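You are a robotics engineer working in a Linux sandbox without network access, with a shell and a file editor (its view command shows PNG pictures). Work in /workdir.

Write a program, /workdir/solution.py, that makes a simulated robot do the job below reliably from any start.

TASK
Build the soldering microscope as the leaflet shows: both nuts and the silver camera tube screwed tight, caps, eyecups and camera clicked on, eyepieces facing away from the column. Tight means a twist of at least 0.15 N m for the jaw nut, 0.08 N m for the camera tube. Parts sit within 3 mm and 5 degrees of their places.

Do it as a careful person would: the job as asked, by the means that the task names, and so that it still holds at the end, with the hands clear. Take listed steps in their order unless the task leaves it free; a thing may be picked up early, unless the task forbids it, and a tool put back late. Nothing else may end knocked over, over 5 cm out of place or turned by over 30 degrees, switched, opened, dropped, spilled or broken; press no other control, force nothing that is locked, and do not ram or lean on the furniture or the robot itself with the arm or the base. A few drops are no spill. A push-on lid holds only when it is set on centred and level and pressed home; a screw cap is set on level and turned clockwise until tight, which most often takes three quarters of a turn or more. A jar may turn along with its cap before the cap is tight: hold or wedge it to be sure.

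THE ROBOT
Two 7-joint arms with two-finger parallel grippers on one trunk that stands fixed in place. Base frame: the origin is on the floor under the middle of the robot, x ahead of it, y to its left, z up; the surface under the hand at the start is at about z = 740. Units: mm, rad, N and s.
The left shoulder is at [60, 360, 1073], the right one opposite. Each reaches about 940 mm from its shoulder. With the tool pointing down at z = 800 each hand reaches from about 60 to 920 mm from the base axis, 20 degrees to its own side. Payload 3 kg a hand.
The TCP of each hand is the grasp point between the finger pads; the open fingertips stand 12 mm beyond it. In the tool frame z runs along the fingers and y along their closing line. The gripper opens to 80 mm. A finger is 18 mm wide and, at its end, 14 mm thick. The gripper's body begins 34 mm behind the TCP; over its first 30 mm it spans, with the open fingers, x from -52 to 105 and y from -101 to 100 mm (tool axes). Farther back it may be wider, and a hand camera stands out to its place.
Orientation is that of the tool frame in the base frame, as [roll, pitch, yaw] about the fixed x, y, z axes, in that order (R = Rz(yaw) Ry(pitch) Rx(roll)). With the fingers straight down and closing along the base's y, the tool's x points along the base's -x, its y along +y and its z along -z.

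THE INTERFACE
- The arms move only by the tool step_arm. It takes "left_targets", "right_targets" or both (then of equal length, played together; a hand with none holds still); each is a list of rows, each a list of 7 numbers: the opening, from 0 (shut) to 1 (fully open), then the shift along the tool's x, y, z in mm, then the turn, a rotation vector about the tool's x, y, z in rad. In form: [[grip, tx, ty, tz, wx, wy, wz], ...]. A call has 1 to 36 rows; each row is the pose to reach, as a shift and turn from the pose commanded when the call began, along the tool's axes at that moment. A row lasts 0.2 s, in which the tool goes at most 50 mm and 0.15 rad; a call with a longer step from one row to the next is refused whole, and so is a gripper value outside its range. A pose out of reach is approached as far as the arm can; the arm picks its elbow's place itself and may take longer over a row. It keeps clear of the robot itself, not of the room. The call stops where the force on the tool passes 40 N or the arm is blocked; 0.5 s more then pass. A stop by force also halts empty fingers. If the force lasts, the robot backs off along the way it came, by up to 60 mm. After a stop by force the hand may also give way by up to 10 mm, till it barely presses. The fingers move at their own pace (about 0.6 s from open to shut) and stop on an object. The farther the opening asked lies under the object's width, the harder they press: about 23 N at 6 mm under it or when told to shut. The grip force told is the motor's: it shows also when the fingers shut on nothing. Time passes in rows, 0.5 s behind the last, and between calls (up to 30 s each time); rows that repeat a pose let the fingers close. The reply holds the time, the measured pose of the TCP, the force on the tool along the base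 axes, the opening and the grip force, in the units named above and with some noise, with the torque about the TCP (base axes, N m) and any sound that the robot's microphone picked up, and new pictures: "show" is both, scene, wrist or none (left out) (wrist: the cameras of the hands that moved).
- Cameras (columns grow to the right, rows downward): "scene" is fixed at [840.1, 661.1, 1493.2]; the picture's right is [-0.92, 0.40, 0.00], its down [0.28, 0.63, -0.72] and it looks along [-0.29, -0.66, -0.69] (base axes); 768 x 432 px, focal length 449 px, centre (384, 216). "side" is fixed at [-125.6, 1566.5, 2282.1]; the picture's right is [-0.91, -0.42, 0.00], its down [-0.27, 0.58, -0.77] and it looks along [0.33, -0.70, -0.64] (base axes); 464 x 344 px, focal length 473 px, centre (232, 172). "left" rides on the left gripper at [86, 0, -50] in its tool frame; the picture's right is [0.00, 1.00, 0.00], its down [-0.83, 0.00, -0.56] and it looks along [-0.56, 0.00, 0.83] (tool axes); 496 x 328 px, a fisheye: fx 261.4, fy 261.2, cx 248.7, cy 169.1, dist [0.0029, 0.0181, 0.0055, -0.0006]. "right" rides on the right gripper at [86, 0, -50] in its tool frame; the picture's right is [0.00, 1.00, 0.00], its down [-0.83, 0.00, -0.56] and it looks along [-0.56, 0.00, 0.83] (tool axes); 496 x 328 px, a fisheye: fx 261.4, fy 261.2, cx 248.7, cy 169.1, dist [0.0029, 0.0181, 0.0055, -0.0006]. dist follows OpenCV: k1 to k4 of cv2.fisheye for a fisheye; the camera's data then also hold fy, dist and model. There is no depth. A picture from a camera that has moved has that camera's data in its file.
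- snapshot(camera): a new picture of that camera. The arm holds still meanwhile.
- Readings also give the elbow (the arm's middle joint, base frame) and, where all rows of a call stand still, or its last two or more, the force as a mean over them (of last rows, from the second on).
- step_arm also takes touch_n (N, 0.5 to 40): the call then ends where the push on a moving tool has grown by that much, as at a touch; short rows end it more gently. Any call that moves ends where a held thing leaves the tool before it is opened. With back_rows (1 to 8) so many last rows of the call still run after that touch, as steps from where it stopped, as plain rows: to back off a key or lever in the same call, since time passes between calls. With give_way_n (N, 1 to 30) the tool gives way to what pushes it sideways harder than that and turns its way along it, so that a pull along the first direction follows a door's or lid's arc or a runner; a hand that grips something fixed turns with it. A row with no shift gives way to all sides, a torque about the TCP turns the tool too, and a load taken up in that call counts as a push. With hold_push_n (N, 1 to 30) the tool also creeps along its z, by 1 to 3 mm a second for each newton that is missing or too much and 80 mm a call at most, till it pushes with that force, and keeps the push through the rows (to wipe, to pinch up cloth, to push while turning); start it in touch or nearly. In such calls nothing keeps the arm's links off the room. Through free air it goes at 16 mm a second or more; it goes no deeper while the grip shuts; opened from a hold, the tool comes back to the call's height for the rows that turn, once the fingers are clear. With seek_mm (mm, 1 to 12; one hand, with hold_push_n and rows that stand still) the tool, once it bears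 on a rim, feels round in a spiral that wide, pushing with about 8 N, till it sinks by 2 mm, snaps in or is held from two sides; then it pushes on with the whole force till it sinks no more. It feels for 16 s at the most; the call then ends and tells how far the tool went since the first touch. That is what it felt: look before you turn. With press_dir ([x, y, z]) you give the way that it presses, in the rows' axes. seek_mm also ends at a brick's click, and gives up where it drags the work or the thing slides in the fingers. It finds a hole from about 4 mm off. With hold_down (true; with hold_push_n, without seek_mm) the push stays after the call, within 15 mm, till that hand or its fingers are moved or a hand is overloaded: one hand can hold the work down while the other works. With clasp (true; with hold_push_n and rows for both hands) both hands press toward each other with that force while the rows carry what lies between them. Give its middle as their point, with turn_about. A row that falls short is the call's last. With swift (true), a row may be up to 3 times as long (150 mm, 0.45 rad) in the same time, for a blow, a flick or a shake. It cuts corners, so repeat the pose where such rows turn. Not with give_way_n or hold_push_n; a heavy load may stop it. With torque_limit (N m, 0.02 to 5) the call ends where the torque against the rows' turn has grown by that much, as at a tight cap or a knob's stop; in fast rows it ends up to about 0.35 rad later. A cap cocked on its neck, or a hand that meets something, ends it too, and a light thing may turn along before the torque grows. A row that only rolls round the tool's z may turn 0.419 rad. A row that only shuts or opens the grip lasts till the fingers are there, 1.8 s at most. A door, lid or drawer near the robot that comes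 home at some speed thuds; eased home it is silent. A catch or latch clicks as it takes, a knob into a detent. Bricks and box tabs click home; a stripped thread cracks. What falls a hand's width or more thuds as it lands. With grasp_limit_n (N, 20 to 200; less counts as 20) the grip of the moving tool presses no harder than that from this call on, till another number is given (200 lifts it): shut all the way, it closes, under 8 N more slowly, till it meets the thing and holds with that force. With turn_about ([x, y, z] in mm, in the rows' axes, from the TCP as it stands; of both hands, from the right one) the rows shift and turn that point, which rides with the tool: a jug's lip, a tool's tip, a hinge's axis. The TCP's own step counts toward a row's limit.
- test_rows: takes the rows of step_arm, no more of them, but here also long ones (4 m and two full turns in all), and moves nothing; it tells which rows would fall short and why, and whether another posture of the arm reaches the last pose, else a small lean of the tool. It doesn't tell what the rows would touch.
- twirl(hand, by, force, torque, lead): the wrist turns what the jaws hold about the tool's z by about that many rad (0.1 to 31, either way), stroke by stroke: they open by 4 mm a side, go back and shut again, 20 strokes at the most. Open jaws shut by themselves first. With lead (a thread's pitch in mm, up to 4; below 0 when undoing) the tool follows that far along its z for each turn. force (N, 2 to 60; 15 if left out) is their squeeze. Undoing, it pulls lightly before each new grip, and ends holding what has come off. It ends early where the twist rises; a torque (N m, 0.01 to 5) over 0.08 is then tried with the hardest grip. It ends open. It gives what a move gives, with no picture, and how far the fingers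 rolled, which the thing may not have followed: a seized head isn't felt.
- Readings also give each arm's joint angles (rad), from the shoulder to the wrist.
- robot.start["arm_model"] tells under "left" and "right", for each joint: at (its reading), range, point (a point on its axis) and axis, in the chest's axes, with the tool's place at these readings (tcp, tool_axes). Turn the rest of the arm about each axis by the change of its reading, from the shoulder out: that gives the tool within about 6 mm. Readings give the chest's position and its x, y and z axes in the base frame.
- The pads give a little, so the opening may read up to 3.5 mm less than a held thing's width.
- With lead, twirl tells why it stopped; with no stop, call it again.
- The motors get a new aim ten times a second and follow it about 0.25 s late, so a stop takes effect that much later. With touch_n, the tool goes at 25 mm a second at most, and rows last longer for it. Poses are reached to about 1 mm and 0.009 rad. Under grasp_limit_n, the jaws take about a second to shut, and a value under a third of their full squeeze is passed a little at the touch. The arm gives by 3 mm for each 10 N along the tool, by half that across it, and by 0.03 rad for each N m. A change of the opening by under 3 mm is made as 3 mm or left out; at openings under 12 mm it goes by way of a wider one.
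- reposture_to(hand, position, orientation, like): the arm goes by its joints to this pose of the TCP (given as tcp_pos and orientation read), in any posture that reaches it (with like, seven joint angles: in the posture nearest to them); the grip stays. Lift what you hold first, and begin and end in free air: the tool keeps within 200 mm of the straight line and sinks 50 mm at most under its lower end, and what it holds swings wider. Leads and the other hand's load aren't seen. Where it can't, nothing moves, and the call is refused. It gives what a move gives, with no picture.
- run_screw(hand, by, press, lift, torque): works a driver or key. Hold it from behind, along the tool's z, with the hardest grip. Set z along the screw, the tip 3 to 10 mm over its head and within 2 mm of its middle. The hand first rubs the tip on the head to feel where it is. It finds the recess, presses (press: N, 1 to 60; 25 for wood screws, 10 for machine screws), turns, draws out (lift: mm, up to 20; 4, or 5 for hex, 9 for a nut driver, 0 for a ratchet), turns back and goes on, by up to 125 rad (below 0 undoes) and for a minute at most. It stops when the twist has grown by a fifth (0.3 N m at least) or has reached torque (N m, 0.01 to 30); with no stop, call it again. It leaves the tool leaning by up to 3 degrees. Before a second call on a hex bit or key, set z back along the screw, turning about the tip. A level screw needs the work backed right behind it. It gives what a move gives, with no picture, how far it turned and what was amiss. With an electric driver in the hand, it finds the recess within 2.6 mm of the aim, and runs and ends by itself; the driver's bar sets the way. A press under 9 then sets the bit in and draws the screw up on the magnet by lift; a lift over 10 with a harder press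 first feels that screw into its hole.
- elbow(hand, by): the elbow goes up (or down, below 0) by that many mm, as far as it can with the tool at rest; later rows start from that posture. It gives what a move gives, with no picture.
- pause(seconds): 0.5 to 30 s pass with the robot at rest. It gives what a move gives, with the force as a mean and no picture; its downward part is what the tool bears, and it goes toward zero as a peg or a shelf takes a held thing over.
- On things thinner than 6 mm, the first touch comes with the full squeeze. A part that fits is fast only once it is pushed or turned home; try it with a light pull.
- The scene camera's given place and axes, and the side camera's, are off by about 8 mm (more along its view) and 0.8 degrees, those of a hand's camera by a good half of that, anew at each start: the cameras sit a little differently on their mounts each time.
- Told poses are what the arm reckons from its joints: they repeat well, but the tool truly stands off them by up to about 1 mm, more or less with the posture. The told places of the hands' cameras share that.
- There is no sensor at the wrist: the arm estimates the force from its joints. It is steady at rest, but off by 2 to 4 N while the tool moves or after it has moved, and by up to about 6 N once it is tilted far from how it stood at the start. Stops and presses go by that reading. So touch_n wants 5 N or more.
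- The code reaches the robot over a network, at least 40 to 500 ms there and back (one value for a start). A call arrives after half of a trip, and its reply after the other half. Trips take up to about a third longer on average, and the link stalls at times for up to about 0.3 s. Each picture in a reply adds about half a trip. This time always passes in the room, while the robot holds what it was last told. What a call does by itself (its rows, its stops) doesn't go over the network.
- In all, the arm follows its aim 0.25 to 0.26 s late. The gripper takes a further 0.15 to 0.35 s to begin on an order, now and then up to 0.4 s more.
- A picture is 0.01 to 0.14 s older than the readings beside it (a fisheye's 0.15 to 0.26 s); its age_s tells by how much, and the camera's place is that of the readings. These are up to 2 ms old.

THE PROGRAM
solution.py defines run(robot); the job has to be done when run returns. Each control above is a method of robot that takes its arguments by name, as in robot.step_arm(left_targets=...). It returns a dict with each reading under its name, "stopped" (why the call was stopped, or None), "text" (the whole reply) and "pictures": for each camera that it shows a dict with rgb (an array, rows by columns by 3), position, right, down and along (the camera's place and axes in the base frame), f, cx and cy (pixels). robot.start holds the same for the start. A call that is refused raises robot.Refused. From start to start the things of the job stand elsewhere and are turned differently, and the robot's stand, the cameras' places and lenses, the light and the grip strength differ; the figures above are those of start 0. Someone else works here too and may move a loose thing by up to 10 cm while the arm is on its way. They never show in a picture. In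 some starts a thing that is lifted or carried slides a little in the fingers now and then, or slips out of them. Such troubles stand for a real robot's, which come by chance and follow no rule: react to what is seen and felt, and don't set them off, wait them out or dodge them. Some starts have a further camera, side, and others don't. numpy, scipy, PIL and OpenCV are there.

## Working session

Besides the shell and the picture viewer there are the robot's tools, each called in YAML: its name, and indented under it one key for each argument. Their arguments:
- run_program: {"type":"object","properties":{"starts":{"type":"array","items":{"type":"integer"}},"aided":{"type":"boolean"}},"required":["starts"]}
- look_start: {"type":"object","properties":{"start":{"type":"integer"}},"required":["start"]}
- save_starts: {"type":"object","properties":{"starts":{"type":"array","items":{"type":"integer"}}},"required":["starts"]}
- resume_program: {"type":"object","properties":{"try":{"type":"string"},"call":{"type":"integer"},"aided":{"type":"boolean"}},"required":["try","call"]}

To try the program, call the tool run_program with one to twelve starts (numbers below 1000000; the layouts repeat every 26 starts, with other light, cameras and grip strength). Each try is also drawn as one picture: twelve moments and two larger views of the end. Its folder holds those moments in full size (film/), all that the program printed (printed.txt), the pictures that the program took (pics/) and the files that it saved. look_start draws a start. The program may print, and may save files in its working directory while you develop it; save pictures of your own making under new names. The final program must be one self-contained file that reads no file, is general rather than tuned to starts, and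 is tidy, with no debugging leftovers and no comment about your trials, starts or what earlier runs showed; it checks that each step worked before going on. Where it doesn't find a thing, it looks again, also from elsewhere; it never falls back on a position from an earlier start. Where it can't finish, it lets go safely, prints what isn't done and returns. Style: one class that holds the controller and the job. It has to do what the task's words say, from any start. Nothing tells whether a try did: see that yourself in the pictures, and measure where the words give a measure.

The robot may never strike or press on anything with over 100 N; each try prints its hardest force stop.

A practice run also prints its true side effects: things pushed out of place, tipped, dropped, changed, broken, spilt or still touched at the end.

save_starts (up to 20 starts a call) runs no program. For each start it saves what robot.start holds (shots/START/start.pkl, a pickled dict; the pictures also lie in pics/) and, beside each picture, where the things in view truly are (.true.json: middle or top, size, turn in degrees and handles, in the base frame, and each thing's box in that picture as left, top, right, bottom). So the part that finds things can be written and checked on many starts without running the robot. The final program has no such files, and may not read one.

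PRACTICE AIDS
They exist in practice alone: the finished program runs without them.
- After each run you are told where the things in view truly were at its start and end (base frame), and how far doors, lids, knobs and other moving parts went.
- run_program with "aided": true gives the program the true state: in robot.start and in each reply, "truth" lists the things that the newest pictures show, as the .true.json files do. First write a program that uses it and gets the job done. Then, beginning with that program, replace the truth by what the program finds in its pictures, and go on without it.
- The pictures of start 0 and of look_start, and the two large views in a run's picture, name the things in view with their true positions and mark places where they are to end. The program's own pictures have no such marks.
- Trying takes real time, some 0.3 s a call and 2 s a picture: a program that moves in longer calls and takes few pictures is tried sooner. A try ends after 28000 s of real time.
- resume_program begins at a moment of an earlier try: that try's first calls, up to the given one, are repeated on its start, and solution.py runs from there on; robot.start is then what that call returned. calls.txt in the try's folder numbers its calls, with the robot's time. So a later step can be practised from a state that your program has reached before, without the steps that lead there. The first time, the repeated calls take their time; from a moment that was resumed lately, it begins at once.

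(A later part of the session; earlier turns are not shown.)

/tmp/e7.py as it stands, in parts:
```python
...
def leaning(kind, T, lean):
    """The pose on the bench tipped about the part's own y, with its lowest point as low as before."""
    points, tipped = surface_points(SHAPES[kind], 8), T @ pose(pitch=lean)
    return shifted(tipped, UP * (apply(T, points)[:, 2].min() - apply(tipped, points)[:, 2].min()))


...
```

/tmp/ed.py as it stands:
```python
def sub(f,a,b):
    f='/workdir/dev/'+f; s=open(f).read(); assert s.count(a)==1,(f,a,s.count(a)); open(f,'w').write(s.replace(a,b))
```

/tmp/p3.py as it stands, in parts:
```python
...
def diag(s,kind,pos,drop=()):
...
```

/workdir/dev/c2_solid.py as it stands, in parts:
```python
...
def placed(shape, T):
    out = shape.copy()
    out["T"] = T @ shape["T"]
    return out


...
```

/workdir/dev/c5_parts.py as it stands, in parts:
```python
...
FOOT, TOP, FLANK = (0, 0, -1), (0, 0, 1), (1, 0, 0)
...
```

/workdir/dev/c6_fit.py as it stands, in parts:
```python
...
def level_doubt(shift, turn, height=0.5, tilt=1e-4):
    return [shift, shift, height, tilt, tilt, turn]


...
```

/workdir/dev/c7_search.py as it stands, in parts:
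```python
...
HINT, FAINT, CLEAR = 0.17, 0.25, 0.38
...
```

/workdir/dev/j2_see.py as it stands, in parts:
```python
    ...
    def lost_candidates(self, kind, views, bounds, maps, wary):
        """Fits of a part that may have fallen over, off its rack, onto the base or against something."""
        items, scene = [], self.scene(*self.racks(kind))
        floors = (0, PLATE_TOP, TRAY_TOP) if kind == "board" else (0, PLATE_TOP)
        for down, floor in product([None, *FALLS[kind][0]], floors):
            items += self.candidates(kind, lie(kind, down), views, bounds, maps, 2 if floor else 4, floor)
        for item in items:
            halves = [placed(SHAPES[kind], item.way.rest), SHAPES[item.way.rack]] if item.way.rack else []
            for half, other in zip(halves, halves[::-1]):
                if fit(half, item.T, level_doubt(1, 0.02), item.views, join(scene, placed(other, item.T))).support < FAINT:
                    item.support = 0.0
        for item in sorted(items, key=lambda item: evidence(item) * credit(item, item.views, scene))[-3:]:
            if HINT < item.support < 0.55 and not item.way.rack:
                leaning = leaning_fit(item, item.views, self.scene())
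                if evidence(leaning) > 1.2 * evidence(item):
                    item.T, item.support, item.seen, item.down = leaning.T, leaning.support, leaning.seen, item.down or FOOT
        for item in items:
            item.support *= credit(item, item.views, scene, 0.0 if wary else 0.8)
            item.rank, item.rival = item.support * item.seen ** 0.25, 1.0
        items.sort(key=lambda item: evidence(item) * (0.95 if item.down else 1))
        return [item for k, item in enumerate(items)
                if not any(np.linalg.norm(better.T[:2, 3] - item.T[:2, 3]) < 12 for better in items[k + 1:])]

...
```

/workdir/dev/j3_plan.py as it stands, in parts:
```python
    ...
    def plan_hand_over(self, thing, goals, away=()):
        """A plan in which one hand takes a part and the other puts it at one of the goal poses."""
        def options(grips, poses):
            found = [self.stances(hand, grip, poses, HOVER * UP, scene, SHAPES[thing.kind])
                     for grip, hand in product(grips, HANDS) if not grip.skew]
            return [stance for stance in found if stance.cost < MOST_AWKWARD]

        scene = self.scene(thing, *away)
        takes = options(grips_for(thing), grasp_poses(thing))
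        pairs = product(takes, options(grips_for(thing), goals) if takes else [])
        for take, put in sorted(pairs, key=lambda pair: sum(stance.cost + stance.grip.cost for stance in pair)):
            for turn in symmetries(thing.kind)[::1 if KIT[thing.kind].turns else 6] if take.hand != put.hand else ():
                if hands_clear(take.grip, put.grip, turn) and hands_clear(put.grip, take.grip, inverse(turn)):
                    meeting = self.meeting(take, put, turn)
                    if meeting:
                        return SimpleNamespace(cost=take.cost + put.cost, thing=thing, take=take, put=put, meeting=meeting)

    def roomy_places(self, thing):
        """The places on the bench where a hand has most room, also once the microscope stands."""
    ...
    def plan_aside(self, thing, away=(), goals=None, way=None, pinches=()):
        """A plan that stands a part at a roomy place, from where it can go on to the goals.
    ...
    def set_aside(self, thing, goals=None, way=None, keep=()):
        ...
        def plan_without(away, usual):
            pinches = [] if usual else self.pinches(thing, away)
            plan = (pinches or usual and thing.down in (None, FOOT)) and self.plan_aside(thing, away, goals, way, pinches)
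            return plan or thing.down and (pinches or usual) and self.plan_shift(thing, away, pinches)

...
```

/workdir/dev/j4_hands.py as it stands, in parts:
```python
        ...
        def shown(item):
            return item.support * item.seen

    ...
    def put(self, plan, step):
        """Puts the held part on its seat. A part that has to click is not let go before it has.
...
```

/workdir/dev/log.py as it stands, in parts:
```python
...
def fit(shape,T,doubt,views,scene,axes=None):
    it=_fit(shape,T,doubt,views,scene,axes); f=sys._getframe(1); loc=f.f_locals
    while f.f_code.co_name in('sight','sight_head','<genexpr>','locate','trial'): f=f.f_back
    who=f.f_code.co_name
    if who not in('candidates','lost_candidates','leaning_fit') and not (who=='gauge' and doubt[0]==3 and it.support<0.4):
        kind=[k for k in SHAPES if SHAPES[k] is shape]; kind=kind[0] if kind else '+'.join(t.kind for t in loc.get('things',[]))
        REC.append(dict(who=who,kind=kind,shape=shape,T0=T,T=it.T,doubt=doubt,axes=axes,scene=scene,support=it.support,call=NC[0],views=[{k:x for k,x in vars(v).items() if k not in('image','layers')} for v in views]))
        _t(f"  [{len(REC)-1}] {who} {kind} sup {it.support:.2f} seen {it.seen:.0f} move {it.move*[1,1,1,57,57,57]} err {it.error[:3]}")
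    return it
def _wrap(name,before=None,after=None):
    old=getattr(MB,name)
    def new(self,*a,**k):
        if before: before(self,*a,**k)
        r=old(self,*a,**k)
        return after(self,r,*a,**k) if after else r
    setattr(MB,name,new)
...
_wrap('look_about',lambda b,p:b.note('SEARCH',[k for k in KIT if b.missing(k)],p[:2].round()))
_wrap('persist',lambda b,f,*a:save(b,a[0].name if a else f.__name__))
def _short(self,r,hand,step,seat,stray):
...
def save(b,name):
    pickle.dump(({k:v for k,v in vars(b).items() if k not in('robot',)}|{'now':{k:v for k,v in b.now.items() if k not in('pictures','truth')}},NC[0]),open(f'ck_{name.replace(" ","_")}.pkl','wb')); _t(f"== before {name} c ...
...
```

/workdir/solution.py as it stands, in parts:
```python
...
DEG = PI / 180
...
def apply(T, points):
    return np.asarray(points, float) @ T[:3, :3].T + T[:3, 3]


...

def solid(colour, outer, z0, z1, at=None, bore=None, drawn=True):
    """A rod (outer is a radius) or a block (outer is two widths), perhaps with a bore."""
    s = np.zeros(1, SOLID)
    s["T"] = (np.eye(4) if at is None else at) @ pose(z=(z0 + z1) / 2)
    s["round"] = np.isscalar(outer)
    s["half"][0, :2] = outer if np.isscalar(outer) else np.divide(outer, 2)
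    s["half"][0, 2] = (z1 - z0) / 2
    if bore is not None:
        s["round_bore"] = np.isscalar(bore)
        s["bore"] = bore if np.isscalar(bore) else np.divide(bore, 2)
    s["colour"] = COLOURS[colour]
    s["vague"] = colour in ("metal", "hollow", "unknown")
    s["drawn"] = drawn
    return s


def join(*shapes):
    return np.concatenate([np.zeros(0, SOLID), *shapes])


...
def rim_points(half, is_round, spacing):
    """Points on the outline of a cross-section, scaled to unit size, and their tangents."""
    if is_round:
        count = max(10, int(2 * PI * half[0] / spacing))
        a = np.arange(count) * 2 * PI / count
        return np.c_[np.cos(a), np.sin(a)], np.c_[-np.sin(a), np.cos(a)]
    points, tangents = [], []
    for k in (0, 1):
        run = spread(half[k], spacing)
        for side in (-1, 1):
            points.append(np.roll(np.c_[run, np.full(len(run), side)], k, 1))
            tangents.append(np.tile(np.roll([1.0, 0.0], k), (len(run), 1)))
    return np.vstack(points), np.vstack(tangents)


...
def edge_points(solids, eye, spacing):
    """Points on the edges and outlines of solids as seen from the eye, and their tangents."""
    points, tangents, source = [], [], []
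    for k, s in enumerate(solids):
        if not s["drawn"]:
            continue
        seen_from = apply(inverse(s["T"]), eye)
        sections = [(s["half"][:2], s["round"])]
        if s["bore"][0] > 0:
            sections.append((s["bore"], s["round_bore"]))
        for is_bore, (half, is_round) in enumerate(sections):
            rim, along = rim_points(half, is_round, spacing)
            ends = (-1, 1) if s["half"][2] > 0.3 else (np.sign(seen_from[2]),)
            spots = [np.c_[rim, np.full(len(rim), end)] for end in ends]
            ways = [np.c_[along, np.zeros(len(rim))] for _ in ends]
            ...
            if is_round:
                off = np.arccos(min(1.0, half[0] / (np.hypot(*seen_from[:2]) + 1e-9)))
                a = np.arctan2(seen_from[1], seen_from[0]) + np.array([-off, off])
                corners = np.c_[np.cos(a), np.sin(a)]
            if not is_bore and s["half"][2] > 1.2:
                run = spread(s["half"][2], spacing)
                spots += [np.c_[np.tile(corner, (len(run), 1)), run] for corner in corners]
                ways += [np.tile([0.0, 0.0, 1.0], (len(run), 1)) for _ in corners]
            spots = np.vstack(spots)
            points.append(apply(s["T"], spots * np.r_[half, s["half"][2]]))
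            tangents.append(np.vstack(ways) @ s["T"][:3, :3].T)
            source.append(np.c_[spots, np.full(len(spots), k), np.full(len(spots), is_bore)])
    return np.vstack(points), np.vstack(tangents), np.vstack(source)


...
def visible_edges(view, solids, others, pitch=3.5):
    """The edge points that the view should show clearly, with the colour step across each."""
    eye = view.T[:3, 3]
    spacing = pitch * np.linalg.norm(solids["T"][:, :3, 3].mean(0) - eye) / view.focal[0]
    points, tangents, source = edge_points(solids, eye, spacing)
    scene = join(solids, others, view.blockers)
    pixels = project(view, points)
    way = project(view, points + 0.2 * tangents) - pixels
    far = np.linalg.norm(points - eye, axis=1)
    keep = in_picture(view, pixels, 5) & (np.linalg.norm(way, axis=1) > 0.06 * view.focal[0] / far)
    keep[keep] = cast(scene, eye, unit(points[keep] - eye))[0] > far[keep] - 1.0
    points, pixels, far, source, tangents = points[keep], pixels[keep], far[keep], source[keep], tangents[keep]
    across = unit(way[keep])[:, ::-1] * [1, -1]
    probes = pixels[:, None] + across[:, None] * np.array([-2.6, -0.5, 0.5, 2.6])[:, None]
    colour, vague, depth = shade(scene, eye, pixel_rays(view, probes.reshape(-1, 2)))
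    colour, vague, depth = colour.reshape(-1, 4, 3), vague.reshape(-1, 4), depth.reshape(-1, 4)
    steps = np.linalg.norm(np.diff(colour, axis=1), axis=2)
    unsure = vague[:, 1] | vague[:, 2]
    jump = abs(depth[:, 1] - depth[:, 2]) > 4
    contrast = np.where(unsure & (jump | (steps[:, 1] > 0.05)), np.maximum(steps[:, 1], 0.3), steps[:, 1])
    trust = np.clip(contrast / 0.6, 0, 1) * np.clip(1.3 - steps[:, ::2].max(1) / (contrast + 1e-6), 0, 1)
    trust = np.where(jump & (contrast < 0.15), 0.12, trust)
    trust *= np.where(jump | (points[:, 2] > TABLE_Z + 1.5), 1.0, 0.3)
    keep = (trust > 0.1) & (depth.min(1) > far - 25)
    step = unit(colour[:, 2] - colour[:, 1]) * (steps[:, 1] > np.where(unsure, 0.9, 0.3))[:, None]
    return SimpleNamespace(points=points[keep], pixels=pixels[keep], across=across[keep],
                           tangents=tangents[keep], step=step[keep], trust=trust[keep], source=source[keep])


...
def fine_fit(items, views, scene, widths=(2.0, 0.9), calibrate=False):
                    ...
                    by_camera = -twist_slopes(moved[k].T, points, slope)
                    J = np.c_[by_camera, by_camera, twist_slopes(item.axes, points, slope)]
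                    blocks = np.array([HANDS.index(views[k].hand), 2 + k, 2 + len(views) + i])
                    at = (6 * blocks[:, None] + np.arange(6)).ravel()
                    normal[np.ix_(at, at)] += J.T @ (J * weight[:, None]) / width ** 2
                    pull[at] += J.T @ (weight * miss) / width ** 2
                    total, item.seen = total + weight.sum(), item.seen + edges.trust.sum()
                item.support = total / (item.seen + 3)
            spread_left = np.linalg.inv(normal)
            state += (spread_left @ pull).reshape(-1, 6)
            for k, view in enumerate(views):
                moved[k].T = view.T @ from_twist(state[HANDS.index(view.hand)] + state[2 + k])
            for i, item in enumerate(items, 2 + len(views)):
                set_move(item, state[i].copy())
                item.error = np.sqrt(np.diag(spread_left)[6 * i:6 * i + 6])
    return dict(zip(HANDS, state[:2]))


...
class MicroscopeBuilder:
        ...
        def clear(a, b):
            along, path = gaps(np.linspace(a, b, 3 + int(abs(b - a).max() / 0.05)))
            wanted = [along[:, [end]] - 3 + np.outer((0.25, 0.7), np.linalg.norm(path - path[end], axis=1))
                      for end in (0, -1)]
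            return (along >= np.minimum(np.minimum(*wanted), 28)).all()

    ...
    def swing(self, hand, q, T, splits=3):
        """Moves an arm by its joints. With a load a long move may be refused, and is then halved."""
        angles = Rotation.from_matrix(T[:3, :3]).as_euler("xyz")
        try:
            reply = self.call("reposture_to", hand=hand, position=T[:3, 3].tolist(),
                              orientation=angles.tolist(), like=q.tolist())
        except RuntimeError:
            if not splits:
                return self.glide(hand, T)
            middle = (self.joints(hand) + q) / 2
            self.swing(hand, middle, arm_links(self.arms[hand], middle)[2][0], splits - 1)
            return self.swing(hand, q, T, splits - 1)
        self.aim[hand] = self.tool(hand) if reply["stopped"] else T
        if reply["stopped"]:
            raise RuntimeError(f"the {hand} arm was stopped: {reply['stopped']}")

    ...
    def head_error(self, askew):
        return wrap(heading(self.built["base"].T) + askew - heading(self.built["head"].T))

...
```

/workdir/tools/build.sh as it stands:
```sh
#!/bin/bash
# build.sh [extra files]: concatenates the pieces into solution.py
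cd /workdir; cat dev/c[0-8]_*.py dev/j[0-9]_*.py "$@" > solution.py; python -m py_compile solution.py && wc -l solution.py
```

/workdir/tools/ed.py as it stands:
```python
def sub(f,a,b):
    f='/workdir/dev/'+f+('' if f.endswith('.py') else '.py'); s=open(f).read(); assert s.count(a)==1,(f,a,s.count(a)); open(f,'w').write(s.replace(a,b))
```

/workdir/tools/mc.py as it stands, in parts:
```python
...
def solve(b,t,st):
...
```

```bash
cd /workdir && cat dev/j4_hands.py
```

```text
    # ------------------------------------------------------------ close looks

    def with_load(self, view):
        thing = self.held[view.hand]
        if thing is None:
            return view
        return changed_view(view, placed(SHAPES[thing.kind], view.tool @ thing.in_hand))

    def sight(self, things, views, doubt, axes, start=np.eye(4)):
        """Fits things to the views as one body. Its pose is the move that corrects them."""
        return fit(join(*map(solids_of, things)), start, doubt,
                   [self.with_load(view) for view in views], self.scene(*things), axes)

    def sight_head(self, things, views, turns):
        """The best such fit for things on the head, which may have turned by any of these degrees."""
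        axes = self.built["head"].T @ pose(z=80)
        return max((self.sight(things, views, [1.5, 1.5, 0.8, 0.008, 0.008, 0.06], axes,
                               axes @ pose(yaw=turn * DEG) @ inverse(axes)) for turn in turns),
                   key=lambda item: item.support)

    def carried_by(self, root):
        """A thing and all that is built on it."""
        return [root, *[t for thing in self.things if thing.support is root for t in self.carried_by(thing)]]

    def move(self, root, T):
        for thing in self.carried_by(root):
            thing.T = rigid(T @ thing.T)

    def locate(self, thing, views, doubt, axes=None, needed=FAINT):
        """Corrects a thing's pose by close views. Tells whether they show it."""
        item = self.sight([thing], views, doubt, thing.T if axes is None else axes)
        if item.support > needed:
            self.move(thing, item.T)
        return item.support > needed

    def body_of(self, thing):
        """The head, which turns in its seat, if the thing is built on it, and else the base."""
        return thing if thing.kind in ("head", "base") else self.body_of(thing.support)

    def near(self, support, mouth):
        """The things that are fast to a support round a place."""
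        return [thing for thing in self.carried_by(self.body_of(support))
                if distances(solids_of(thing), mouth[:3, 3]) < 40]

    def locate_work(self, support, mouth, views):
        """Corrects the pose of all that is fast to a support by how it looks round a place."""
        body, things = self.body_of(support), self.near(support, mouth)
        if body.kind == "head":
            item = self.sight_head(things, views, (0, -9, 9, -18, 18))
        else:
            lean = 0.008 if "column" in self.built else 0.001
            item = self.sight(things, views, [1.5, 1.5, 0.8, lean, lean, 0.01], mouth)
        if item.support > FAINT:
            self.move(body, item.T)

    def look_round(self, hand, things, mouth):
        """A view from where the tool is, and the two nearby that best fix things round a place."""
        first, scene = self.look(hand), self.obstacles(hand)
        solids, others = join(*map(solids_of, things)), self.scene(*things)
        points, start, q = self.riding_points(hand), self.aim[hand], self.joints(hand)
        across = unit(start[:3, 1] - mouth[:3, 2] * (start[:3, 1] @ mouth[:3, 2]))
        options = []
        for sideways in (-55, -20, 20, 55):
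            for ahead in (-60, -30, 0, 30, 60):
                T = shifted(start, sideways * across + ahead * np.cross(across, mouth[:3, 2]))
                if carried_clearance(points, np.array([T, (T + start) / 2]), scene).min() > 12:
                    view = changed_view(self.with_load(first), join(), T @ inverse(start))
                    options.append((T, information(view, solids, others, mouth)))
        known = np.diag(np.array([2, 2, 1, 0.01, 0.01, 0.01]) ** -2.0)
        known += information(self.with_load(first), solids, others, mouth)
        views, usual = [first], self.posture(hand, start, scene, q, 3.0)[0]
        while options and len(views) < 3:
            best = np.argmin([np.linalg.inv(known + gain)[:2, :2].trace() for _, gain in options])
            T, gain = options.pop(best)
            if self.posture(hand, T, scene, q, 3.0)[0] < usual + 1.5:
                if len(views) > 1 and carried_clearance(points, (T + self.aim[hand])[None] / 2, scene)[0] < 12:
                    self.glide(hand, start)
                views.append(self.look(hand, T))
                known += gain
                options = [option for option in options if np.linalg.norm(option[0] - T) > 38]
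        self.glide(hand, start)
        return views

    def holds(self, hand):
        """Whether the fingers press on something as wide as the part. A rubber cup gives way."""
        def fits():
            gap = self.now[hand + "_grip_width"] - thing.origin.grip.width
            return self.now[hand + "_finger_force"] > 1.5 and (thing.kind == "cup" or -4 < gap < 3)

        thing = self.held[hand]
        if not fits():
            self.call("pause", seconds=1)
        return fits()

    def check_hold(self, hand):
        if self.held[hand] and not self.holds(hand):
            raise RuntimeError(f"the {self.held[hand].kind} is not in the fingers")

    def gauge(self, hand, views):
        """Corrects how the thing sits in the fingers: as before, or slid a little or far.

        Tells whether it has slid. That has to be plainer in a single view, or for a cup, which is soft.
        """
        def trial(shift, lean, slide=np.eye(4)):
            doubt = [shift, min(shift, 0.4), shift, min(lean, 0.006), lean, min(lean, 0.006)]
            return fit(SHAPES[thing.kind], tool @ slide @ before, doubt, riding, join(), tool)

        def shown(item):
            return item.support * item.seen

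        thing, tool, before = self.held[hand], views[-1].tool, self.held[hand].in_hand
        self.check_hold(hand)
        if thing.kind == "cup":
            width = self.now[hand + "_grip_width"] + PAD_GIVE * self.now[hand + "_finger_force"]
            views = [squeezed_view(view, width, thing.origin.grip.width) for view in views]
        riding = [changed_view(view, self.scene(), tool @ inverse(view.tool)) for view in views]
        points = surface_points(SHAPES[thing.kind], 20)
        reach = np.linalg.norm(apply(before, points), axis=1).max()
        best = trial(0.3, 0.012) if len(views) > 1 else trial(0.2, min(0.25 / reach, 0.012))
        item = max(trial(2.5, 0.06), trial(6.0, 0.15), key=evidence)
        if item.support > FAINT and shown(item) > (1.15 if len(views) > 1 and thing.kind != "cup" else 1.5) * shown(best):
            best = item
        if best.support < 0.35:
            item = max((trial(3.0, 0.08, pose(x, 0, z, pitch=lean))
                        for x, z, lean in product((-8, 0, 8), (0, 9, 18), (-0.27, 0, 0.27))), key=evidence)
            if item.support > CLEAR and shown(item) > 2 * shown(best):
                best = item
        if best.support > HINT:
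            thing.in_hand = inverse(tool) @ best.T
        return np.linalg.norm(apply(thing.in_hand, points) - apply(before, points), axis=1).max() > 0.9

    # ------------------------------------------------------------ taking and putting

    def grasp(self, hand, T, grip):
        """Goes down on a part at that pose and shuts the fingers."""
        goal = T @ grip.T
        self.glide(hand, goal, step=5, touch_n=8)
        if np.linalg.norm(self.tool(hand)[:3, 3] - goal[:3, 3]) > 3:
            raise RuntimeError("the fingers met something")
        self.glide(hand, opening=grip.width - SQUEEZE)

    def pick(self, plan):
        thing, stance = plan.thing, plan.take
        hand, turn = stance.hand, inverse(thing.T) @ stance.T
        upright = KIT[thing.kind].turns == 0 and abs(thing.T[2, 2]) > 0.7
        self.reach_for(stance)
        doubt, views = level_doubt(3, 1e-4 if upright else 0.05, 0.7, 0.03 if thing.down else 1e-4), []
        for height in (stance.way, 25 * unit(stance.way)):
            views.append(self.look(hand, shifted(thing.T @ turn @ stance.grip.T, height)))
            place = thing.T[:3, 3]
            if not self.locate(thing, views[-1:], doubt, pose(*place)):
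                self.forget(thing, place)
                raise RuntimeError(f"the {thing.kind} is not where it was")
        if np.linalg.norm(thing.T[:3, 3] - place) < 3:
            self.locate(thing, views, doubt, pose(*place))
        stance.T = thing.T @ turn
        self.grasp(hand, stance.T, stance.grip)
        self.take_hold(thing, stance.T, stance)
        self.back_off(hand)
        view = self.look(hand)
        if not thing.down and thing.kind not in ("cup", "tube"):
            self.centre_camera(view)
        self.gauge(hand, [view])

    def centre_camera(self, view):
        """Corrects a camera's mount, and the view, by the held part, which is midway between the
        fingers. What the camera sees as far off as where it was calibrated stays as it is."""
        thing = self.held[view.hand]
        item = fit(SHAPES[thing.kind], view.tool @ thing.in_hand, [1, 1, 1, 1e-3, 0.01, 1e-3],
                   [view], self.scene(), view.tool)
        if item.support > CLEAR:
            self.mount[view.hand] = self.mount[view.hand] @ pose(z=260, pitch=item.move[1] / 170) @ pose(z=-260)
            view.T = view.tool @ self.mount[view.hand]

    def take_hold(self, thing, T, origin):
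        """Notes that the fingers have shut on a part at that pose, and by which stance it can be put back."""
        slide = to_twist(inverse(self.tool(origin.hand)) @ T @ origin.grip.T) * [1, 0, 1, 0, 1, 0]
        thing.origin, thing.in_hand = origin, from_twist(slide) @ inverse(origin.grip.T)
        self.held[origin.hand] = thing
        self.check_hold(origin.hand)

    def hand_over(self, plan):
        give, take = plan.meeting
        self.reach_for(give)
        self.gauge(give.hand, [self.look(give.hand)])
        self.glide(give.hand, give.T @ inverse(plan.thing.in_hand))
        self.reach_for(take)
        bulge = SQUEEZE if plan.thing.kind == "cup" else 0
        self.glide(take.hand, shifted(take.T @ take.grip.T, take.way / 3), opening_for(take.grip) + bulge)
        self.grasp(take.hand, take.T, take.grip)
        self.release(give.hand, take.T)
        self.take_hold(plan.thing, take.T, plan.put)

    def ease_off(self, hand, way):
        """Draws back till the tool no longer pushes along a way."""
        push = max(-way @ self.now[hand + "_wrist_force"], 0)
        self.glide(hand, shifted(self.aim[hand], -way * GIVE * push), step=3, rest=1)
        self.aim[hand] = self.tool(hand)

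    def press(self, hand, way, force, **options):
        """Pushes along a way with a force, and eases off again."""
        self.glide(hand, rest=4, hold_push_n=force, press_dir=(way @ self.aim[hand][:3, :3]).tolist(), **options)
        self.ease_off(hand, way)

    def press_home(self, hand, way):
        """Pushes harder and harder till there is a click. Tells whether there was one."""
        start = self.tool(hand)[:3, 3]
        for force in (12, 18, 24, 30):
            if not self.clicked() and (self.tool(hand)[:3, 3] - start) @ way < 8:
                self.press(hand, way, force)
        return self.clicked()

    def clicked(self):
        return any("snap" in sound or "click" in sound for sound in self.sounds)

    def lower(self, hand, T, depth, beyond=3):
        """Brings the held part straight to a pose or so far beyond, till it touches. It feels its way
        closely over the last mm of that depth."""
        goal, way = T @ inverse(self.held[hand].in_hand), unit(self.stance[hand].way)
        if not self.glide(hand, shifted(goal, way * (depth + 3)), step=5, rest=1, touch_n=10):
            return
        goal = self.aim[hand] @ inverse(self.tool(hand)) @ goal
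        legs = [(depth - 8, 1.5, 7), (8, 5, 9)] if depth > 22 else []
        for height, pace, force in [*legs, (-beyond, 1.5, 7)]:
            if not self.glide(hand, shifted(goal, way * height), step=pace, touch_n=force):
                break

    def line_up(self, hand, support, mouth):
        """Looks at the held part and at a mouth on a support from several sides, and brings the part
        close over it. If it seems to have slid in the fingers on that way, all is done anew."""
        thing, stance = self.held[hand], self.stance[hand]
        doubt = [0.5, 0.5, 0.3, 0.004, 0.004, 0.008 if KIT[support.kind].turns else 1e-4]
        for attempt in range(3):
            views = self.look_round(hand, self.near(support, support.T @ mouth), support.T @ mouth)
            slid = self.gauge(hand, views)
            self.locate_work(support, support.T @ mouth, views)
            self.locate(support, views, doubt, support.T @ mouth)
            stance.way, before = (support.T @ mouth)[:3, 2] * np.linalg.norm(stance.way), thing.in_hand
            self.glide(hand, support.T @ mouth @ pose(z=12) @ inverse(before))
            if attempt == 2 or attempt and not slid or not self.gauge(hand, [self.look(hand)]):
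                return
            thing.in_hand = before
            self.back_off(hand)

    def release(self, hand, T):
        """Lets go of the part, which is then at that pose, and draws back."""
        thing, self.held[hand] = self.held[hand], None
        thing.T = T
        self.draw_back(hand)

    def set_down(self, stance):
        """Lowers the held part till it stands, and lets go. If it stops too high, it is tried again."""
        hand, way = stance.hand, unit(stance.way)
        self.reach_for(stance)
        for _ in range(3):
            self.gauge(hand, [self.look(hand)])
            self.lower(hand, stance.T, 35, 25)
            self.ease_off(hand, -way)
            if ((self.tool(hand) @ self.held[hand].in_hand)[:3, 3] - stance.T[:3, 3]) @ way < 5:
                break
        self.release(hand, stance.T)

    def carry(self, plan):
        """Takes a part to another place on the bench."""
        thing, hand = plan.thing, plan.put.hand
        self.pick(plan)
        if plan.meeting:
            self.hand_over(plan)
        self.set_down(plan.put)
        while distances(solids_of(thing), apply(self.aim[hand], self.riding_points(hand))).min() < 15:
            self.glide(hand, shifted(self.aim[hand], 25 * UP))
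        thing.lift = None
        if thing.down or thing.kind == "column":
            self.forget(thing, apply(plan.put.T, SHAPES[thing.kind]["T"][:, :3, 3].mean(0)))

    def insert(self, hand, step, seat, stray):
        """Lines the held part up with its seat, straying so far, and puts it in. Tells whether it went in.

        Where it stops short it may have slid in the fingers. On the rim it then feels for the
        opening, and further in it is set straight and pushed on. Deep on a long seat it can be let go.
        """
        def offset():
            return inverse(support.T @ seat) @ self.tool(hand) @ thing.in_hand

        def is_in():
            return self.clicked() or offset()[2, 3] - step.thread < np.clip(step.lead / 4, 2.5, 7) + 2 * step.click

        thing, support = self.held[hand], self.built[step.support]
        self.line_up(hand, support, seat @ pose(z=step.lead))
        way, seat = unit(self.stance[hand].way), seat @ pose(*self.chance.normal(0, stray, 2))
        self.sounds = []
        self.lower(hand, support.T @ seat @ pose(z=step.thread), step.lead - step.thread)
        self.ease_off(hand, -way)
        for force in (8, 12, 18):
            if is_in() or self.gauge(hand, [self.look(hand)]) and is_in():
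                break
            height = offset()[2, 3]
            if height > step.lead - 3 and force > 8:
                break
            if height > step.lead - 3:
                self.press(hand, -way, force, seek_mm=3)
            else:
                straight = support.T @ seat @ pose(*apply(offset(), (step.lead - height) / 2 * UP)[:2], height)
                goal = straight @ inverse(thing.in_hand)
                self.glide(hand, goal, step=1.0, touch_n=force)
                self.glide(hand, shifted(goal, -way * (height - step.thread + 3)), step=3, touch_n=force)
                self.ease_off(hand, -way)
        if step.lead > 40 and offset()[2, 3] < 20:
            return True
        return is_in() and (not step.click or self.press_home(hand, -way))

    def check_seat(self, hand, thing, support, seat):
        """Looks whether a part that was let go sits on its seat, and notes just how."""
        views = self.look_round(hand, [thing], thing.T)
        self.locate_work(support, thing.T, views)
        thing.T = support.T @ seat
        doubt = [1.5, 1.5, 2, 0.015, 0.015, 0.02 if KIT[thing.kind].turns else 1e-4]
        if not self.locate(thing, views, doubt, needed=HINT):
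            self.forget(thing, thing.T[:3, 3])
            raise RuntimeError("it has not stayed in its place")
        off = to_twist(inverse(support.T @ seat) @ thing.T)
        self.note("off", thing.kind, off * [1, 1, 1, 57, 57, 57])
        if np.linalg.norm(off[:3]) > 3 or np.linalg.norm(off[3:]) > 5 * DEG:
            raise RuntimeError("it does not sit right")
        thing.T = support.T @ seat if thing.kind == "eyepiece" else thing.T @ pose(z=-off[2])

    def put(self, plan, step):
        """Puts the held part on its seat. A part that has to click is not let go before it has.

        A grip with which that fails counts as more awkward from then on.
        """
        thing, support, hand = plan.thing, self.built[step.support], plan.put.hand
        seat = inverse(support.T) @ plan.put.T
        self.reach_for(plan.put)
        for stray in (0, 0, 0.5, 0.7):
            if self.insert(hand, step, seat, stray):
                break
            self.back_off(hand)
        else:
            plan.put.grip.cost += 1
            raise RuntimeError("it does not go on")
        thing.down, thing.lift, seat = None, plan.put.way, step.seat @ pose(z=step.thread)
        self.release(hand, support.T @ seat)
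        if not step.click:
            self.check_seat(hand, thing, support, seat)
        thing.support, self.built[step.name] = support, thing
```

```bash
cd /workdir && cat dev/j5_screw.py dev/j6_job.py; cat dev/aid.py; cat tools/ed.py
```

```text
    # ------------------------------------------------------------ screwing and straightening

    def offset(self, step):
        """The shift and turn by which a built part is off its seat."""
        return to_twist(inverse(self.built[step.support].T @ step.seat) @ self.built[step.name].T)

    def turning_stance(self, hand, step, height, scene):
        """The best stance of a hand to turn a built part that is so high over its seat."""
        seat = self.built[step.support].T @ step.seat @ pose(z=height)
        poses = [seat @ turn for turn in symmetries(step.kind)]
        return min((self.stances(hand, grip, poses, 55 * seat[:3, 2], scene) for grip in GRIPS[step.kind]),
                   key=lambda stance: stance.cost)

    def plan_hold(self, step):
        """The best stance, if any, to hold the head while the other hand turns a part on it."""
        head, thing = self.built["head"], self.built[step.name]
        scene, stances = join(self.scene(), placed(TURNING_HAND, thing.T)), []
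        for hand in HANDS:
            turning = self.turning_stance(other_hand(hand), step, 0, self.scene(thing))
            for grip in HEAD_HOLDS:
                stances.append(self.stances(hand, grip, [head.T], -60 * (head.T @ grip.T)[:3, 2], scene))
                stances[-1].cost += turning.cost
        best = min(stances, key=lambda stance: stance.cost)
        return best if best.cost < np.inf else None

    def hold_head(self, step):
        """Has a hand hold the head, which is loose in the objective. Tells which hand."""
        head, stance = self.built["head"], self.plan_hold(step)
        askew = None if stance else self.easy_head_turn(self.plan_hold, step)
        if askew is not None:
            self.turn_head(askew)
            stance = self.plan_hold(step)
        if not stance:
            raise RuntimeError("no hand can hold the head")
        hand, grip = stance.hand, stance.grip
        self.note("hold head", hand, grip.width, round(grip.tilt / DEG), round(stance.cost, 1))
        self.reach_for(stance)
        self.locate_work(head, head.T, [self.look(hand)])
        self.glide(hand, head.T @ grip.T @ pose(z=-40))
        self.grasp(hand, head.T, grip)
        if abs(self.now[hand + "_grip_width"] - grip.width) > 5:
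            raise RuntimeError("the head is not in the fingers")
        return hand

    def free_turns(self, hand, T, grip, scene, most):
        """The angles, at most so far apart, between which a hand can turn a part about its z."""
        body, fingers = hand_points(opening_for(grip))
        ends = []
        for sign in (-1, 1):
            angle, q = 0.0, self.joints(hand)
            usual = self.posture(hand, T @ grip.T, scene, q, 1.0)[0]
            while abs(angle) < most:
                tool = T @ pose(yaw=angle + 0.1 * sign) @ grip.T
                cost, q = self.posture(hand, tool, scene, q, 1.0)
                if (cost > usual + 1 or carried_clearance(body, tool[None], scene)[0] < 8
                        or carried_clearance(fingers, tool[None], scene)[0] < 0.5):
                    break
                angle += 0.1 * sign
            ends.append(angle)
        if ends[1] - ends[0] <= most:
            return ends
        middle = np.clip(0, ends[0] + most / 2, ends[1] - most / 2)
        return middle - most / 2, middle + most / 2

    def stroke(self, step, hand, grip, T, start, angle, pace):
        """Grips a part at that pose, turns it clockwise and lets go. Tells the twist that it let go of."""
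        self.glide(hand, T @ pose(yaw=start) @ grip.T)
        self.glide(hand, opening=grip.width - step.squeeze)
        if self.now[hand + "_grip_width"] < grip.width - 3:
            self.forget(self.built.pop(step.name), T[:3, 3])
            raise RuntimeError("it has come off its stud")
        self.glide(hand, T @ pose(yaw=start - angle) @ grip.T, step=pace, rest=2)
        twist = self.now[hand + "_ft_torque"][2]
        self.glide(hand, opening=opening_for(grip), rest=2)
        self.note("stroke", round(angle, 1), round(twist - self.now[hand + "_ft_torque"][2], 2))
        return twist - self.now[hand + "_ft_torque"][2]

    def tighten(self, step, hands):
        """Turns a part down its thread with one of these hands. Tells whether it is tight then.

        The pads slip at well over the torque that is asked, so slow strokes go on a tenth beyond
        the thread's end. The twist that is read rises and falls as they slip over the knurl, so
        these strokes differ in length, and only the mean of several counts.
        """
        thing, support = self.built[step.name], self.built[step.support]
        height = np.clip(self.offset(step)[2], 0, step.thread)
        height = step.thread if height > step.thread - 1.5 else height
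        scene = self.scene(thing) if len(hands) > 1 else self.obstacles(*hands, thing)
        stance = min((self.turning_stance(hand, step, height, scene) for hand in hands), key=lambda stance: stance.cost)
        if stance.cost > MOST_AWKWARD:
            raise RuntimeError(f"no hand can get at the {step.name}")
        hand, grip, seat = stance.hand, stance.grip, inverse(support.T) @ stance.T
        self.reach_for(stance)
        self.locate_work(support, thing.T, self.look_round(hand, self.near(support, thing.T), thing.T))
        self.glide(hand, support.T @ seat @ pose(z=20) @ grip.T)
        self.glide(hand, support.T @ seat @ grip.T, step=5, touch_n=8)
        low, high = self.free_turns(hand, support.T @ seat, grip, scene, 2.8)
        if high - low < 0.3:
            raise RuntimeError("there is no room to turn it")
        self.note("screw", hand, grip.tilt / DEG, round(low, 1), round(high, 1), height)
        left, twists, tight = 2 * PI * height, [], False
        while not tight and left > -14:
            if left > 1.2:
                angle, pace = min(left - 0.6, high - low), 40
            else:
                angle, pace = min(0.95, high - low) * self.chance.uniform(0.5, 1), 4
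            T = support.T @ seat @ pose(z=max(left, 0) / (2 * PI) - height)
            twists.append(self.stroke(step, hand, grip, T, np.clip(0.5, low + angle, high), angle, pace))
            left -= angle
            tight = left < -0.1 * 2 * PI * step.thread and np.mean(twists[-4:]) > READ_SHARE * step.torque
        self.note("SCREWED", step.name, round(np.mean(twists[-4:]), 2), round(left, 1))
        thing.T = support.T @ step.seat
        self.back_off(hand)
        if not tight:
            self.locate(thing, self.look_round(hand, [thing], thing.T), [1, 1, 3, 0.01, 0.01, 1e-4])
        return tight

    def screw(self, step):
        holder = self.hold_head(step) if step.support == "head" else None
        self.built[step.name].fast = self.tighten(step, [hand for hand in HANDS if hand != holder])
        if holder:
            self.draw_back(holder)
            self.locate_head(other_hand(holder))
        if not self.built[step.name].fast:
            raise RuntimeError("it does not get tight")

    def head_error(self, askew):
        return wrap(heading(self.built["base"].T) + askew - heading(self.built["head"].T))

    def locate_head(self, hand):
        """Finds how far the head has been turned."""
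        head = self.built["head"]
        group = self.carried_by(head)
        item = self.sight_head(group, self.look_round(hand, group, head.T @ pose(-20, 0, 100)), range(-99, 37, 9))
        if item.support < HINT:
            raise RuntimeError("the head is not seen")
        self.move(head, item.T)

    def head_handles(self):
        """The kind and pose of the outermost round thing on each eye tube."""
        for name, tube in zip(("first", "second"), EYE_TUBES):
            outer = self.built.get(name + " cup") or self.built.get(name + " eyepiece")
            yield (outer.kind, outer.T) if outer else ("eyepiece", self.built["head"].T @ tube @ pose(z=-41))

    def easy_head_turn(self, planner, *arguments):
        """The head's angle from straight at which a planner finds its cheapest plan, if it finds any."""
        head, costs = self.built["head"], {}
        for askew in (0.0, -0.35, 0.35, -0.7, 0.7):
            turn = head.T @ pose(yaw=self.head_error(askew)) @ inverse(head.T)
            self.move(head, turn)
            plan = planner(*arguments)
            self.move(head, inverse(turn))
            if plan:
                costs[askew] = plan.cost + 2 * abs(askew)
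        return min(costs, key=costs.get, default=None)

    def turn_head(self, askew=0.0):
        """Turns the head till the eyepieces face away from the column, or by an angle from that.

        By as much as it lags behind the hand, the next turn goes further.
        """
        head, lag = self.built["head"], 0.0
        for _ in range(5):
            self.note("head error", round(self.head_error(askew) / DEG, 1))
            if abs(self.head_error(askew)) < 2 * DEG:
                return
            angle = np.clip(self.head_error(askew), -0.7, 0.7)
            turn, best = head.T @ pose(yaw=angle) @ inverse(head.T), SimpleNamespace(cost=MOST_AWKWARD)
            scene, rest = self.scene(), self.scene(*self.carried_by(head))
            for kind, T in self.head_handles():
                for hand, grip, spin in product(HANDS, GRIPS[kind], symmetries(kind)[::2]):
                    stance = self.stances(hand, grip, [T @ spin], 45 * T[:3, 2], scene)
                    if stance.cost < best.cost:
                        after = self.stances(hand, grip, [turn @ T @ spin], 45 * turn[:3, :3] @ T[:3, 2], rest)
                        stance.cost = max(stance.cost, after.cost)
                        best = min(best, stance, key=lambda stance: stance.cost)
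            if best.cost == MOST_AWKWARD:
                raise RuntimeError("no hand can get at the head")
            hand, hold = best.hand, inverse(head.T) @ best.T
            self.reach_for(best)
            self.locate_work(head, best.T, self.look_round(hand, self.carried_by(head), best.T))
            self.glide(hand, head.T @ hold @ pose(z=25) @ best.grip.T)
            self.grasp(hand, head.T @ hold, best.grip)
            angle = np.clip(self.head_error(askew) + lag * np.sign(self.head_error(askew)), -0.7, 0.7)
            for share in np.linspace(0, 1, 2 + int(abs(angle) / 0.15))[1:]:
                self.glide(hand, head.T @ pose(yaw=share * angle) @ hold @ best.grip.T, step=4)
            self.move(head, head.T @ pose(yaw=angle) @ inverse(head.T))
            best.way = 45 * (head.T @ hold)[:3, 2]
            best.high = shifted(self.aim[hand], best.way)
            self.draw_back(hand)
            expected = self.head_error(askew)
            self.locate_head(hand)
            lag = np.clip((self.head_error(askew) - expected) * np.sign(angle), 0, 5 * DEG)
        if abs(self.head_error(askew)) > 4 * DEG:
            raise RuntimeError("the head does not stay as it is turned")

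    # ------------------------------------------------------------ the job

    def recover(self):
        """Brings the hands into free air, and puts back what they hold."""
        for hand in HANDS:
            thing, stance = self.held[hand], self.stance[hand]
            if thing and not self.holds(hand):
                self.held[hand] = None
                self.forget(thing, self.tool(hand)[:3, 3])
            if stance:
                if not self.held[hand] and self.opening[hand] < opening_for(stance.grip):
                    self.glide(hand, opening=opening_for(stance.grip))
                self.back_off(hand)
        for thing in filter(None, list(self.held.values())):
            self.set_down(thing.origin)

    def persist(self, action, *arguments):
        """Tries an action again and again, each time from a safe state."""
        for tries_left in range(5, -1, -1):
            try:
                self.recover()
                return action(*arguments)
            except RuntimeError as trouble:
                self.note("TROUBLE", trouble)
                if not tries_left:
                    raise

    def goals(self, step, hover=LOW_HOVER):
        """The poses in which a step's part may be seated, and the way back from there."""
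        goal = self.built[step.support].T @ step.seat
        return [goal @ turn for turn in symmetries(step.kind)], goal[:3, 2] * (step.lead + hover)

    def plan_step(self, step, things):
        return self.plan(things, *self.goals(step, SEAT_HOVER)) or self.plan(things, *self.goals(step))

    def prepare(self, step):
        """A plan for a step. Till there is one, the head is turned or parts are set aside."""
        for _ in range(6):
            self.account_for_parts()
            things = self.loose(step.kind)
            things = ([thing for thing in things if thing.lift is not None]
                      or [thing for thing in things if thing.down] or things)
            plan = things[0].down not in (None, FOOT) and self.plan_aside(things[0])
            if plan:
                self.carry(plan)
                continue
            plan = self.plan_step(step, things)
            if plan:
                return plan
            askew = self.easy_head_turn(self.plan_step, step, things) if step.kind in ("eyepiece", "cup") else None
            if askew is None:
                self.set_aside(things[0], *self.goals(step))
            else:
                self.turn_head(askew)
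        raise RuntimeError(f"no hand can bring the {step.name} to its place")

    def do(self, step):
        if step.name not in self.built:
            if step.kind in ("holder", "column", "arm", "head"):
                self.make_room()
            plan = self.prepare(step)
            self.pick(plan)
            self.put(plan, step)
        thing = self.built[step.name]
        if step.thread and not thing.fast:
            self.screw(step)
        if step is STEPS[-1]:
            self.locate_head(next(hand for hand in HANDS if self.stance[hand]))
        if step.kind == "tube" or step is STEPS[-1]:
            self.turn_head()

    def rest(self):
        for hand in HANDS:
            self.park(hand)

    def let_go(self, hand):
        """Sets what a hand holds down on whatever is under it."""
        self.glide(hand, shifted(self.aim[hand], UP * (TABLE_Z - self.aim[hand][2, 3])), step=5, touch_n=8)
        self.glide(hand, opening=FULLY_OPEN)
        self.glide(hand, shifted(self.aim[hand], HOVER * UP))

    def build(self):
        done = 0
        try:
            self.persist(self.survey)
            for step in STEPS:
                self.persist(self.do, step)
                done += 1
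        except (RuntimeError, LookupError) as trouble:
            print(f"Stopped, as {trouble}. Not done: {', '.join(step.name for step in STEPS[done:])}.")
        try:
            self.persist(self.rest)
        except RuntimeError as trouble:
            print(f"The arms are not parked, as {trouble}.")
            for hand in filter(self.held.get, HANDS):
                with suppress(RuntimeError):
                    self.let_go(hand)


def run(robot):
    MicroscopeBuilder(robot).build()

# ---- practice only
import pickle,json,time,os
np.set_printoptions(precision=2,suppress=True,linewidth=170)
def truth_things(things):
    out=[]
    for t in things:
        x,y,z=t['centre']; a=t['yaw']*DEG; T=pose(x,y,740,a); n=t['name']
        m={'microscope base':[('base',pose(yaw=PI/2))],'board holder':[('holder',pose())],'phone circuit board':[('board',pose(z=12)),('tray',pose())],
           'holder jaw':[('jaw',pose(4.4,yaw=PI))],'square column':[('column',pose(z=5)),('block',pose())],'height sleeve':[('sleeve',pose())],
           'focus arm':[('arm',pose(yaw=PI/2)@pose(61.5))],'ring light':[('ring',pose())],'objective lens':[('lens',pose())],
           'microscope head':[('head',pose(yaw=PI/2)@pose(11.3,0,4)),('stand',pose(yaw=PI/2)@pose(11.3))],'eyepiece':[('eyepiece',pose())],'jaw nut':[('nut',pose())],'column cap':[('cap',pose())]}.get(n,[])
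        out+=[SimpleNamespace(kind=k,T=T@o) for k,o in m]
    return out
def sub(f,a,b):
    f='/workdir/dev/'+f+('' if f.endswith('.py') else '.py'); s=open(f).read(); assert s.count(a)==1,(f,a,s.count(a)); open(f,'w').write(s.replace(a,b))
```

```bash
cd /workdir && mkdir -p bak/src_051 && cp dev/c[0-8]_*.py dev/j[0-9]_*.py dev/log.py bak/src_051/ && python - <<'EOF'
exec(open('tools/ed.py').read())
import re
# practice notes out of the program
for f in ('j4_hands','j5_screw','j6_job'):
    p=f'dev/{f}.py'; s=open(p).read()
    s=''.join(l for l in s.splitlines(True) if 'self.note(' not in l); open(p,'w').write(s)
sub('j6_job','''            except RuntimeError as trouble:
                if not tries_left:''','''            except RuntimeError:
                if not tries_left:''')
# offline-only outputs
sub('c2_solid','''    points, tangents, source = [], [], []
    for k, s in enumerate(solids):
        if not s["drawn"]:
            continue
''','''    points, tangents = [], []
    for s in solids[solids["drawn"]]:
''')
sub('c2_solid','''            spots = np.vstack(spots)
            points.append(apply(s["T"], spots * np.r_[half, s["half"][2]]))''','''            points.append(apply(s["T"], np.vstack(spots) * np.r_[half, s["half"][2]]))''')
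sub('c2_solid','''            source.append(np.c_[spots, np.full(len(spots), k), np.full(len(spots), is_bore)])
    return np.vstack(points), np.vstack(tangents), np.vstack(source)''','''    return np.vstack(points), np.vstack(tangents)''')
sub('c3_view','points, tangents, source = edge_points','points, tangents = edge_points')
sub('c3_view','points, pixels, far, source, tangents = points[keep], pixels[keep], far[keep], source[keep], tangents[keep]','points, pixels, far, tangents = points[keep], pixels[keep], far[keep], tangents[keep]')
sub('c3_view',', source=source[keep])',')')
sub('c6_fit','''            spread_left = np.linalg.inv(normal)
            state += (spread_left @ pull).reshape(-1, 6)''','''            state += np.linalg.solve(normal, pull).reshape(-1, 6)''')
sub('c6_fit','''                item.error = np.sqrt(np.diag(spread_left)[6 * i:6 * i + 6])
''','')
# logging by wrappers only
sub('log',' err {it.error[:3]}','')
sub('log',"_wrap('persist',lambda b,f,*a:save(b,a[0].name if a else f.__name__))","""_persist=MB.persist
def _p(self,f,*a):
    save(self,a[0].name if a else f.__name__)
    def g(*a):
        try: return f(*a)
        except RuntimeError as e: self.note('TROUBLE',e); raise
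    return _persist(self,g,*a)
MB.persist=_p
_recover=MB.recover
def _r(self):
    try: _recover(self)
    except RuntimeError as e: self.note('TROUBLE','in recover:',e); raise
MB.recover=_r
TW=[]
_wrap('stroke',after=lambda b,r,st,h,g,T,s,angle,pace:(TW.append((angle,r)),b.note('stroke',h,round(g.tilt/DEG),round(angle,1),round(r,2)),r)[-1])
_wrap('tighten',lambda b,*a:TW.clear(),lambda b,r,st,*a:(b.note('SCREWED',st.name,r,round(np.mean([t for _,t in TW[-4:]]),2),'turned',round(sum(x for x,_ in TW),1)),r)[-1])
_wrap('hold_head',after=lambda b,r,*a:(b.note('hold head',r,b.stance[r].grip.width,round(b.stance[r].grip.tilt/DEG),round(b.stance[r].cost,1)),r)[-1])
_wrap('locate_head',after=lambda b,r,*a:b.note('head error',round(b.head_error(0)/DEG,1)))""")
EOF
tools/build.sh && awk 'length>120{print FILENAME": "FNR": "length}' dev/c[0-8]_*.py dev/j[0-9]_*.py; python - <<'EOF'
import ast,collections,re
s=open('/workdir/solution.py').read(); t=ast.parse(s)
names=collections.Counter(re.findall(r'[A-Za-z_]\w*',s))
for n in ast.walk(t):
    if isinstance(n,(ast.FunctionDef,ast.ClassDef)) and names[n.name]<2: print('unused def',n.name)
    if isinstance(n,ast.Name) and isinstance(n.ctx,ast.Store) and names[n.id]<2: print('unused name',n.id)
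    if isinstance(n,(ast.Import,ast.ImportFrom)):
        for a in n.names:
            if names[a.asname or a.name]<2: print('unused import',a.name)
for f in ast.walk(t):
    if isinstance(f,ast.FunctionDef):
        loads={n.id for n in ast.walk(f) if isinstance(n,ast.Name) and isinstance(n.ctx,ast.Load)}
        stores={n.id for n in ast.walk(f) if isinstance(n,ast.Name) and isinstance(n.ctx,ast.Store)}|{a.arg for a in f.args.args}
        un=stores-loads-{'_','self'}
        if un: print(f.name,'unused locals',un)
# default parameters never overridden / colours unused
for c in re.findall(r'"(\w+)": \(\d',s[s.index('COLOURS'):s.index('def solid')]):
    if s.count(f'"{c}"')<2: print('colour unused',c)
EOF
```

```text
2516 solution.py
dev/j2_see.py: 102: 123
dev/j2_see.py: 108: 124
dev/j3_plan.py: 81: 123
dev/j3_plan.py: 159: 122
dev/j4_hands.py: 122: 122
unused def __init__
```

```bash
cd /workdir && python - <<'EOF'
exec(open('tools/ed.py').read())
sub('j2_see','''                if fit(half, item.T, level_doubt(1, 0.02), item.views, join(scene, placed(other, item.T))).support < FAINT:
''','''                around = join(scene, placed(other, item.T))
                if fit(half, item.T, level_doubt(1, 0.02), item.views, around).support < FAINT:
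''')
sub('j2_see','''                    item.T, item.support, item.seen, item.down = leaning.T, leaning.support, leaning.seen, item.down or FOOT
''','''                    item.T, item.support, item.seen = leaning.T, leaning.support, leaning.seen
                    item.down = item.down or FOOT
''')
sub('j3_plan','''                        return SimpleNamespace(cost=take.cost + put.cost, thing=thing, take=take, put=put, meeting=meeting)
''','''                        return SimpleNamespace(cost=take.cost + put.cost, thing=thing, take=take, put=put,
                                               meeting=meeting)
''')
sub('j3_plan','''            plan = (pinches or usual and thing.down in (None, FOOT)) and self.plan_aside(thing, away, goals, way, pinches)
''','''            may_stand = pinches or usual and thing.down in (None, FOOT)
            plan = may_stand and self.plan_aside(thing, away, goals, way, pinches)
''')
sub('j4_hands','''        if item.support > FAINT and shown(item) > (1.15 if len(views) > 1 and thing.kind != "cup" else 1.5) * shown(best):
''','''        margin = 1.15 if len(views) > 1 and thing.kind != "cup" else 1.5
        if item.support > FAINT and shown(item) > margin * shown(best):
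''')
sub('j6_job','''            except RuntimeError:
                if not tries_left:''','''            except (RuntimeError, ValueError):
                if not tries_left:''')
sub('j6_job','''        except (RuntimeError, LookupError) as trouble:
            print(f"Stopped''','''        except (RuntimeError, ValueError, LookupError) as trouble:
            print(f"Stopped''')
sub('j6_job','''        except RuntimeError as trouble:
            print(f"The arms''','''        except (RuntimeError, ValueError) as trouble:
            print(f"The arms''')
sub('log',"except RuntimeError as e: self.note('TROUBLE',e); raise","""except RuntimeError as e: self.note('TROUBLE',e); raise
        except Exception as e: self.note('TROUBLE','EXC',traceback.format_exc()); raise""")
EOF
tools/build.sh dev/aid.py dev/log.py; ls runs | tail -5; grep -h "^calls" runs/049*/printed.txt
```

```text
2638 solution.py
049_start179
049_start181
049_start206
050_start164
051_start164
calls 933 clock 2050.1 cpu 431
calls 902 clock 1971.4 cpu 366
calls 1014 clock 2089.4 cpu 381
calls 1021 clock 2036.2 cpu 309
calls 1191 clock 2636.0 cpu 339
calls 850 clock 1674.6 cpu 273
calls 1010 clock 2150.2 cpu 315
calls 993 clock 2019.9 cpu 351
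calls 891 clock 1875.8 cpu 362
calls 968 clock 1996.7 cpu 367
calls 1104 clock 2103.7 cpu 323
calls 1056 clock 2534.5 cpu 510
```

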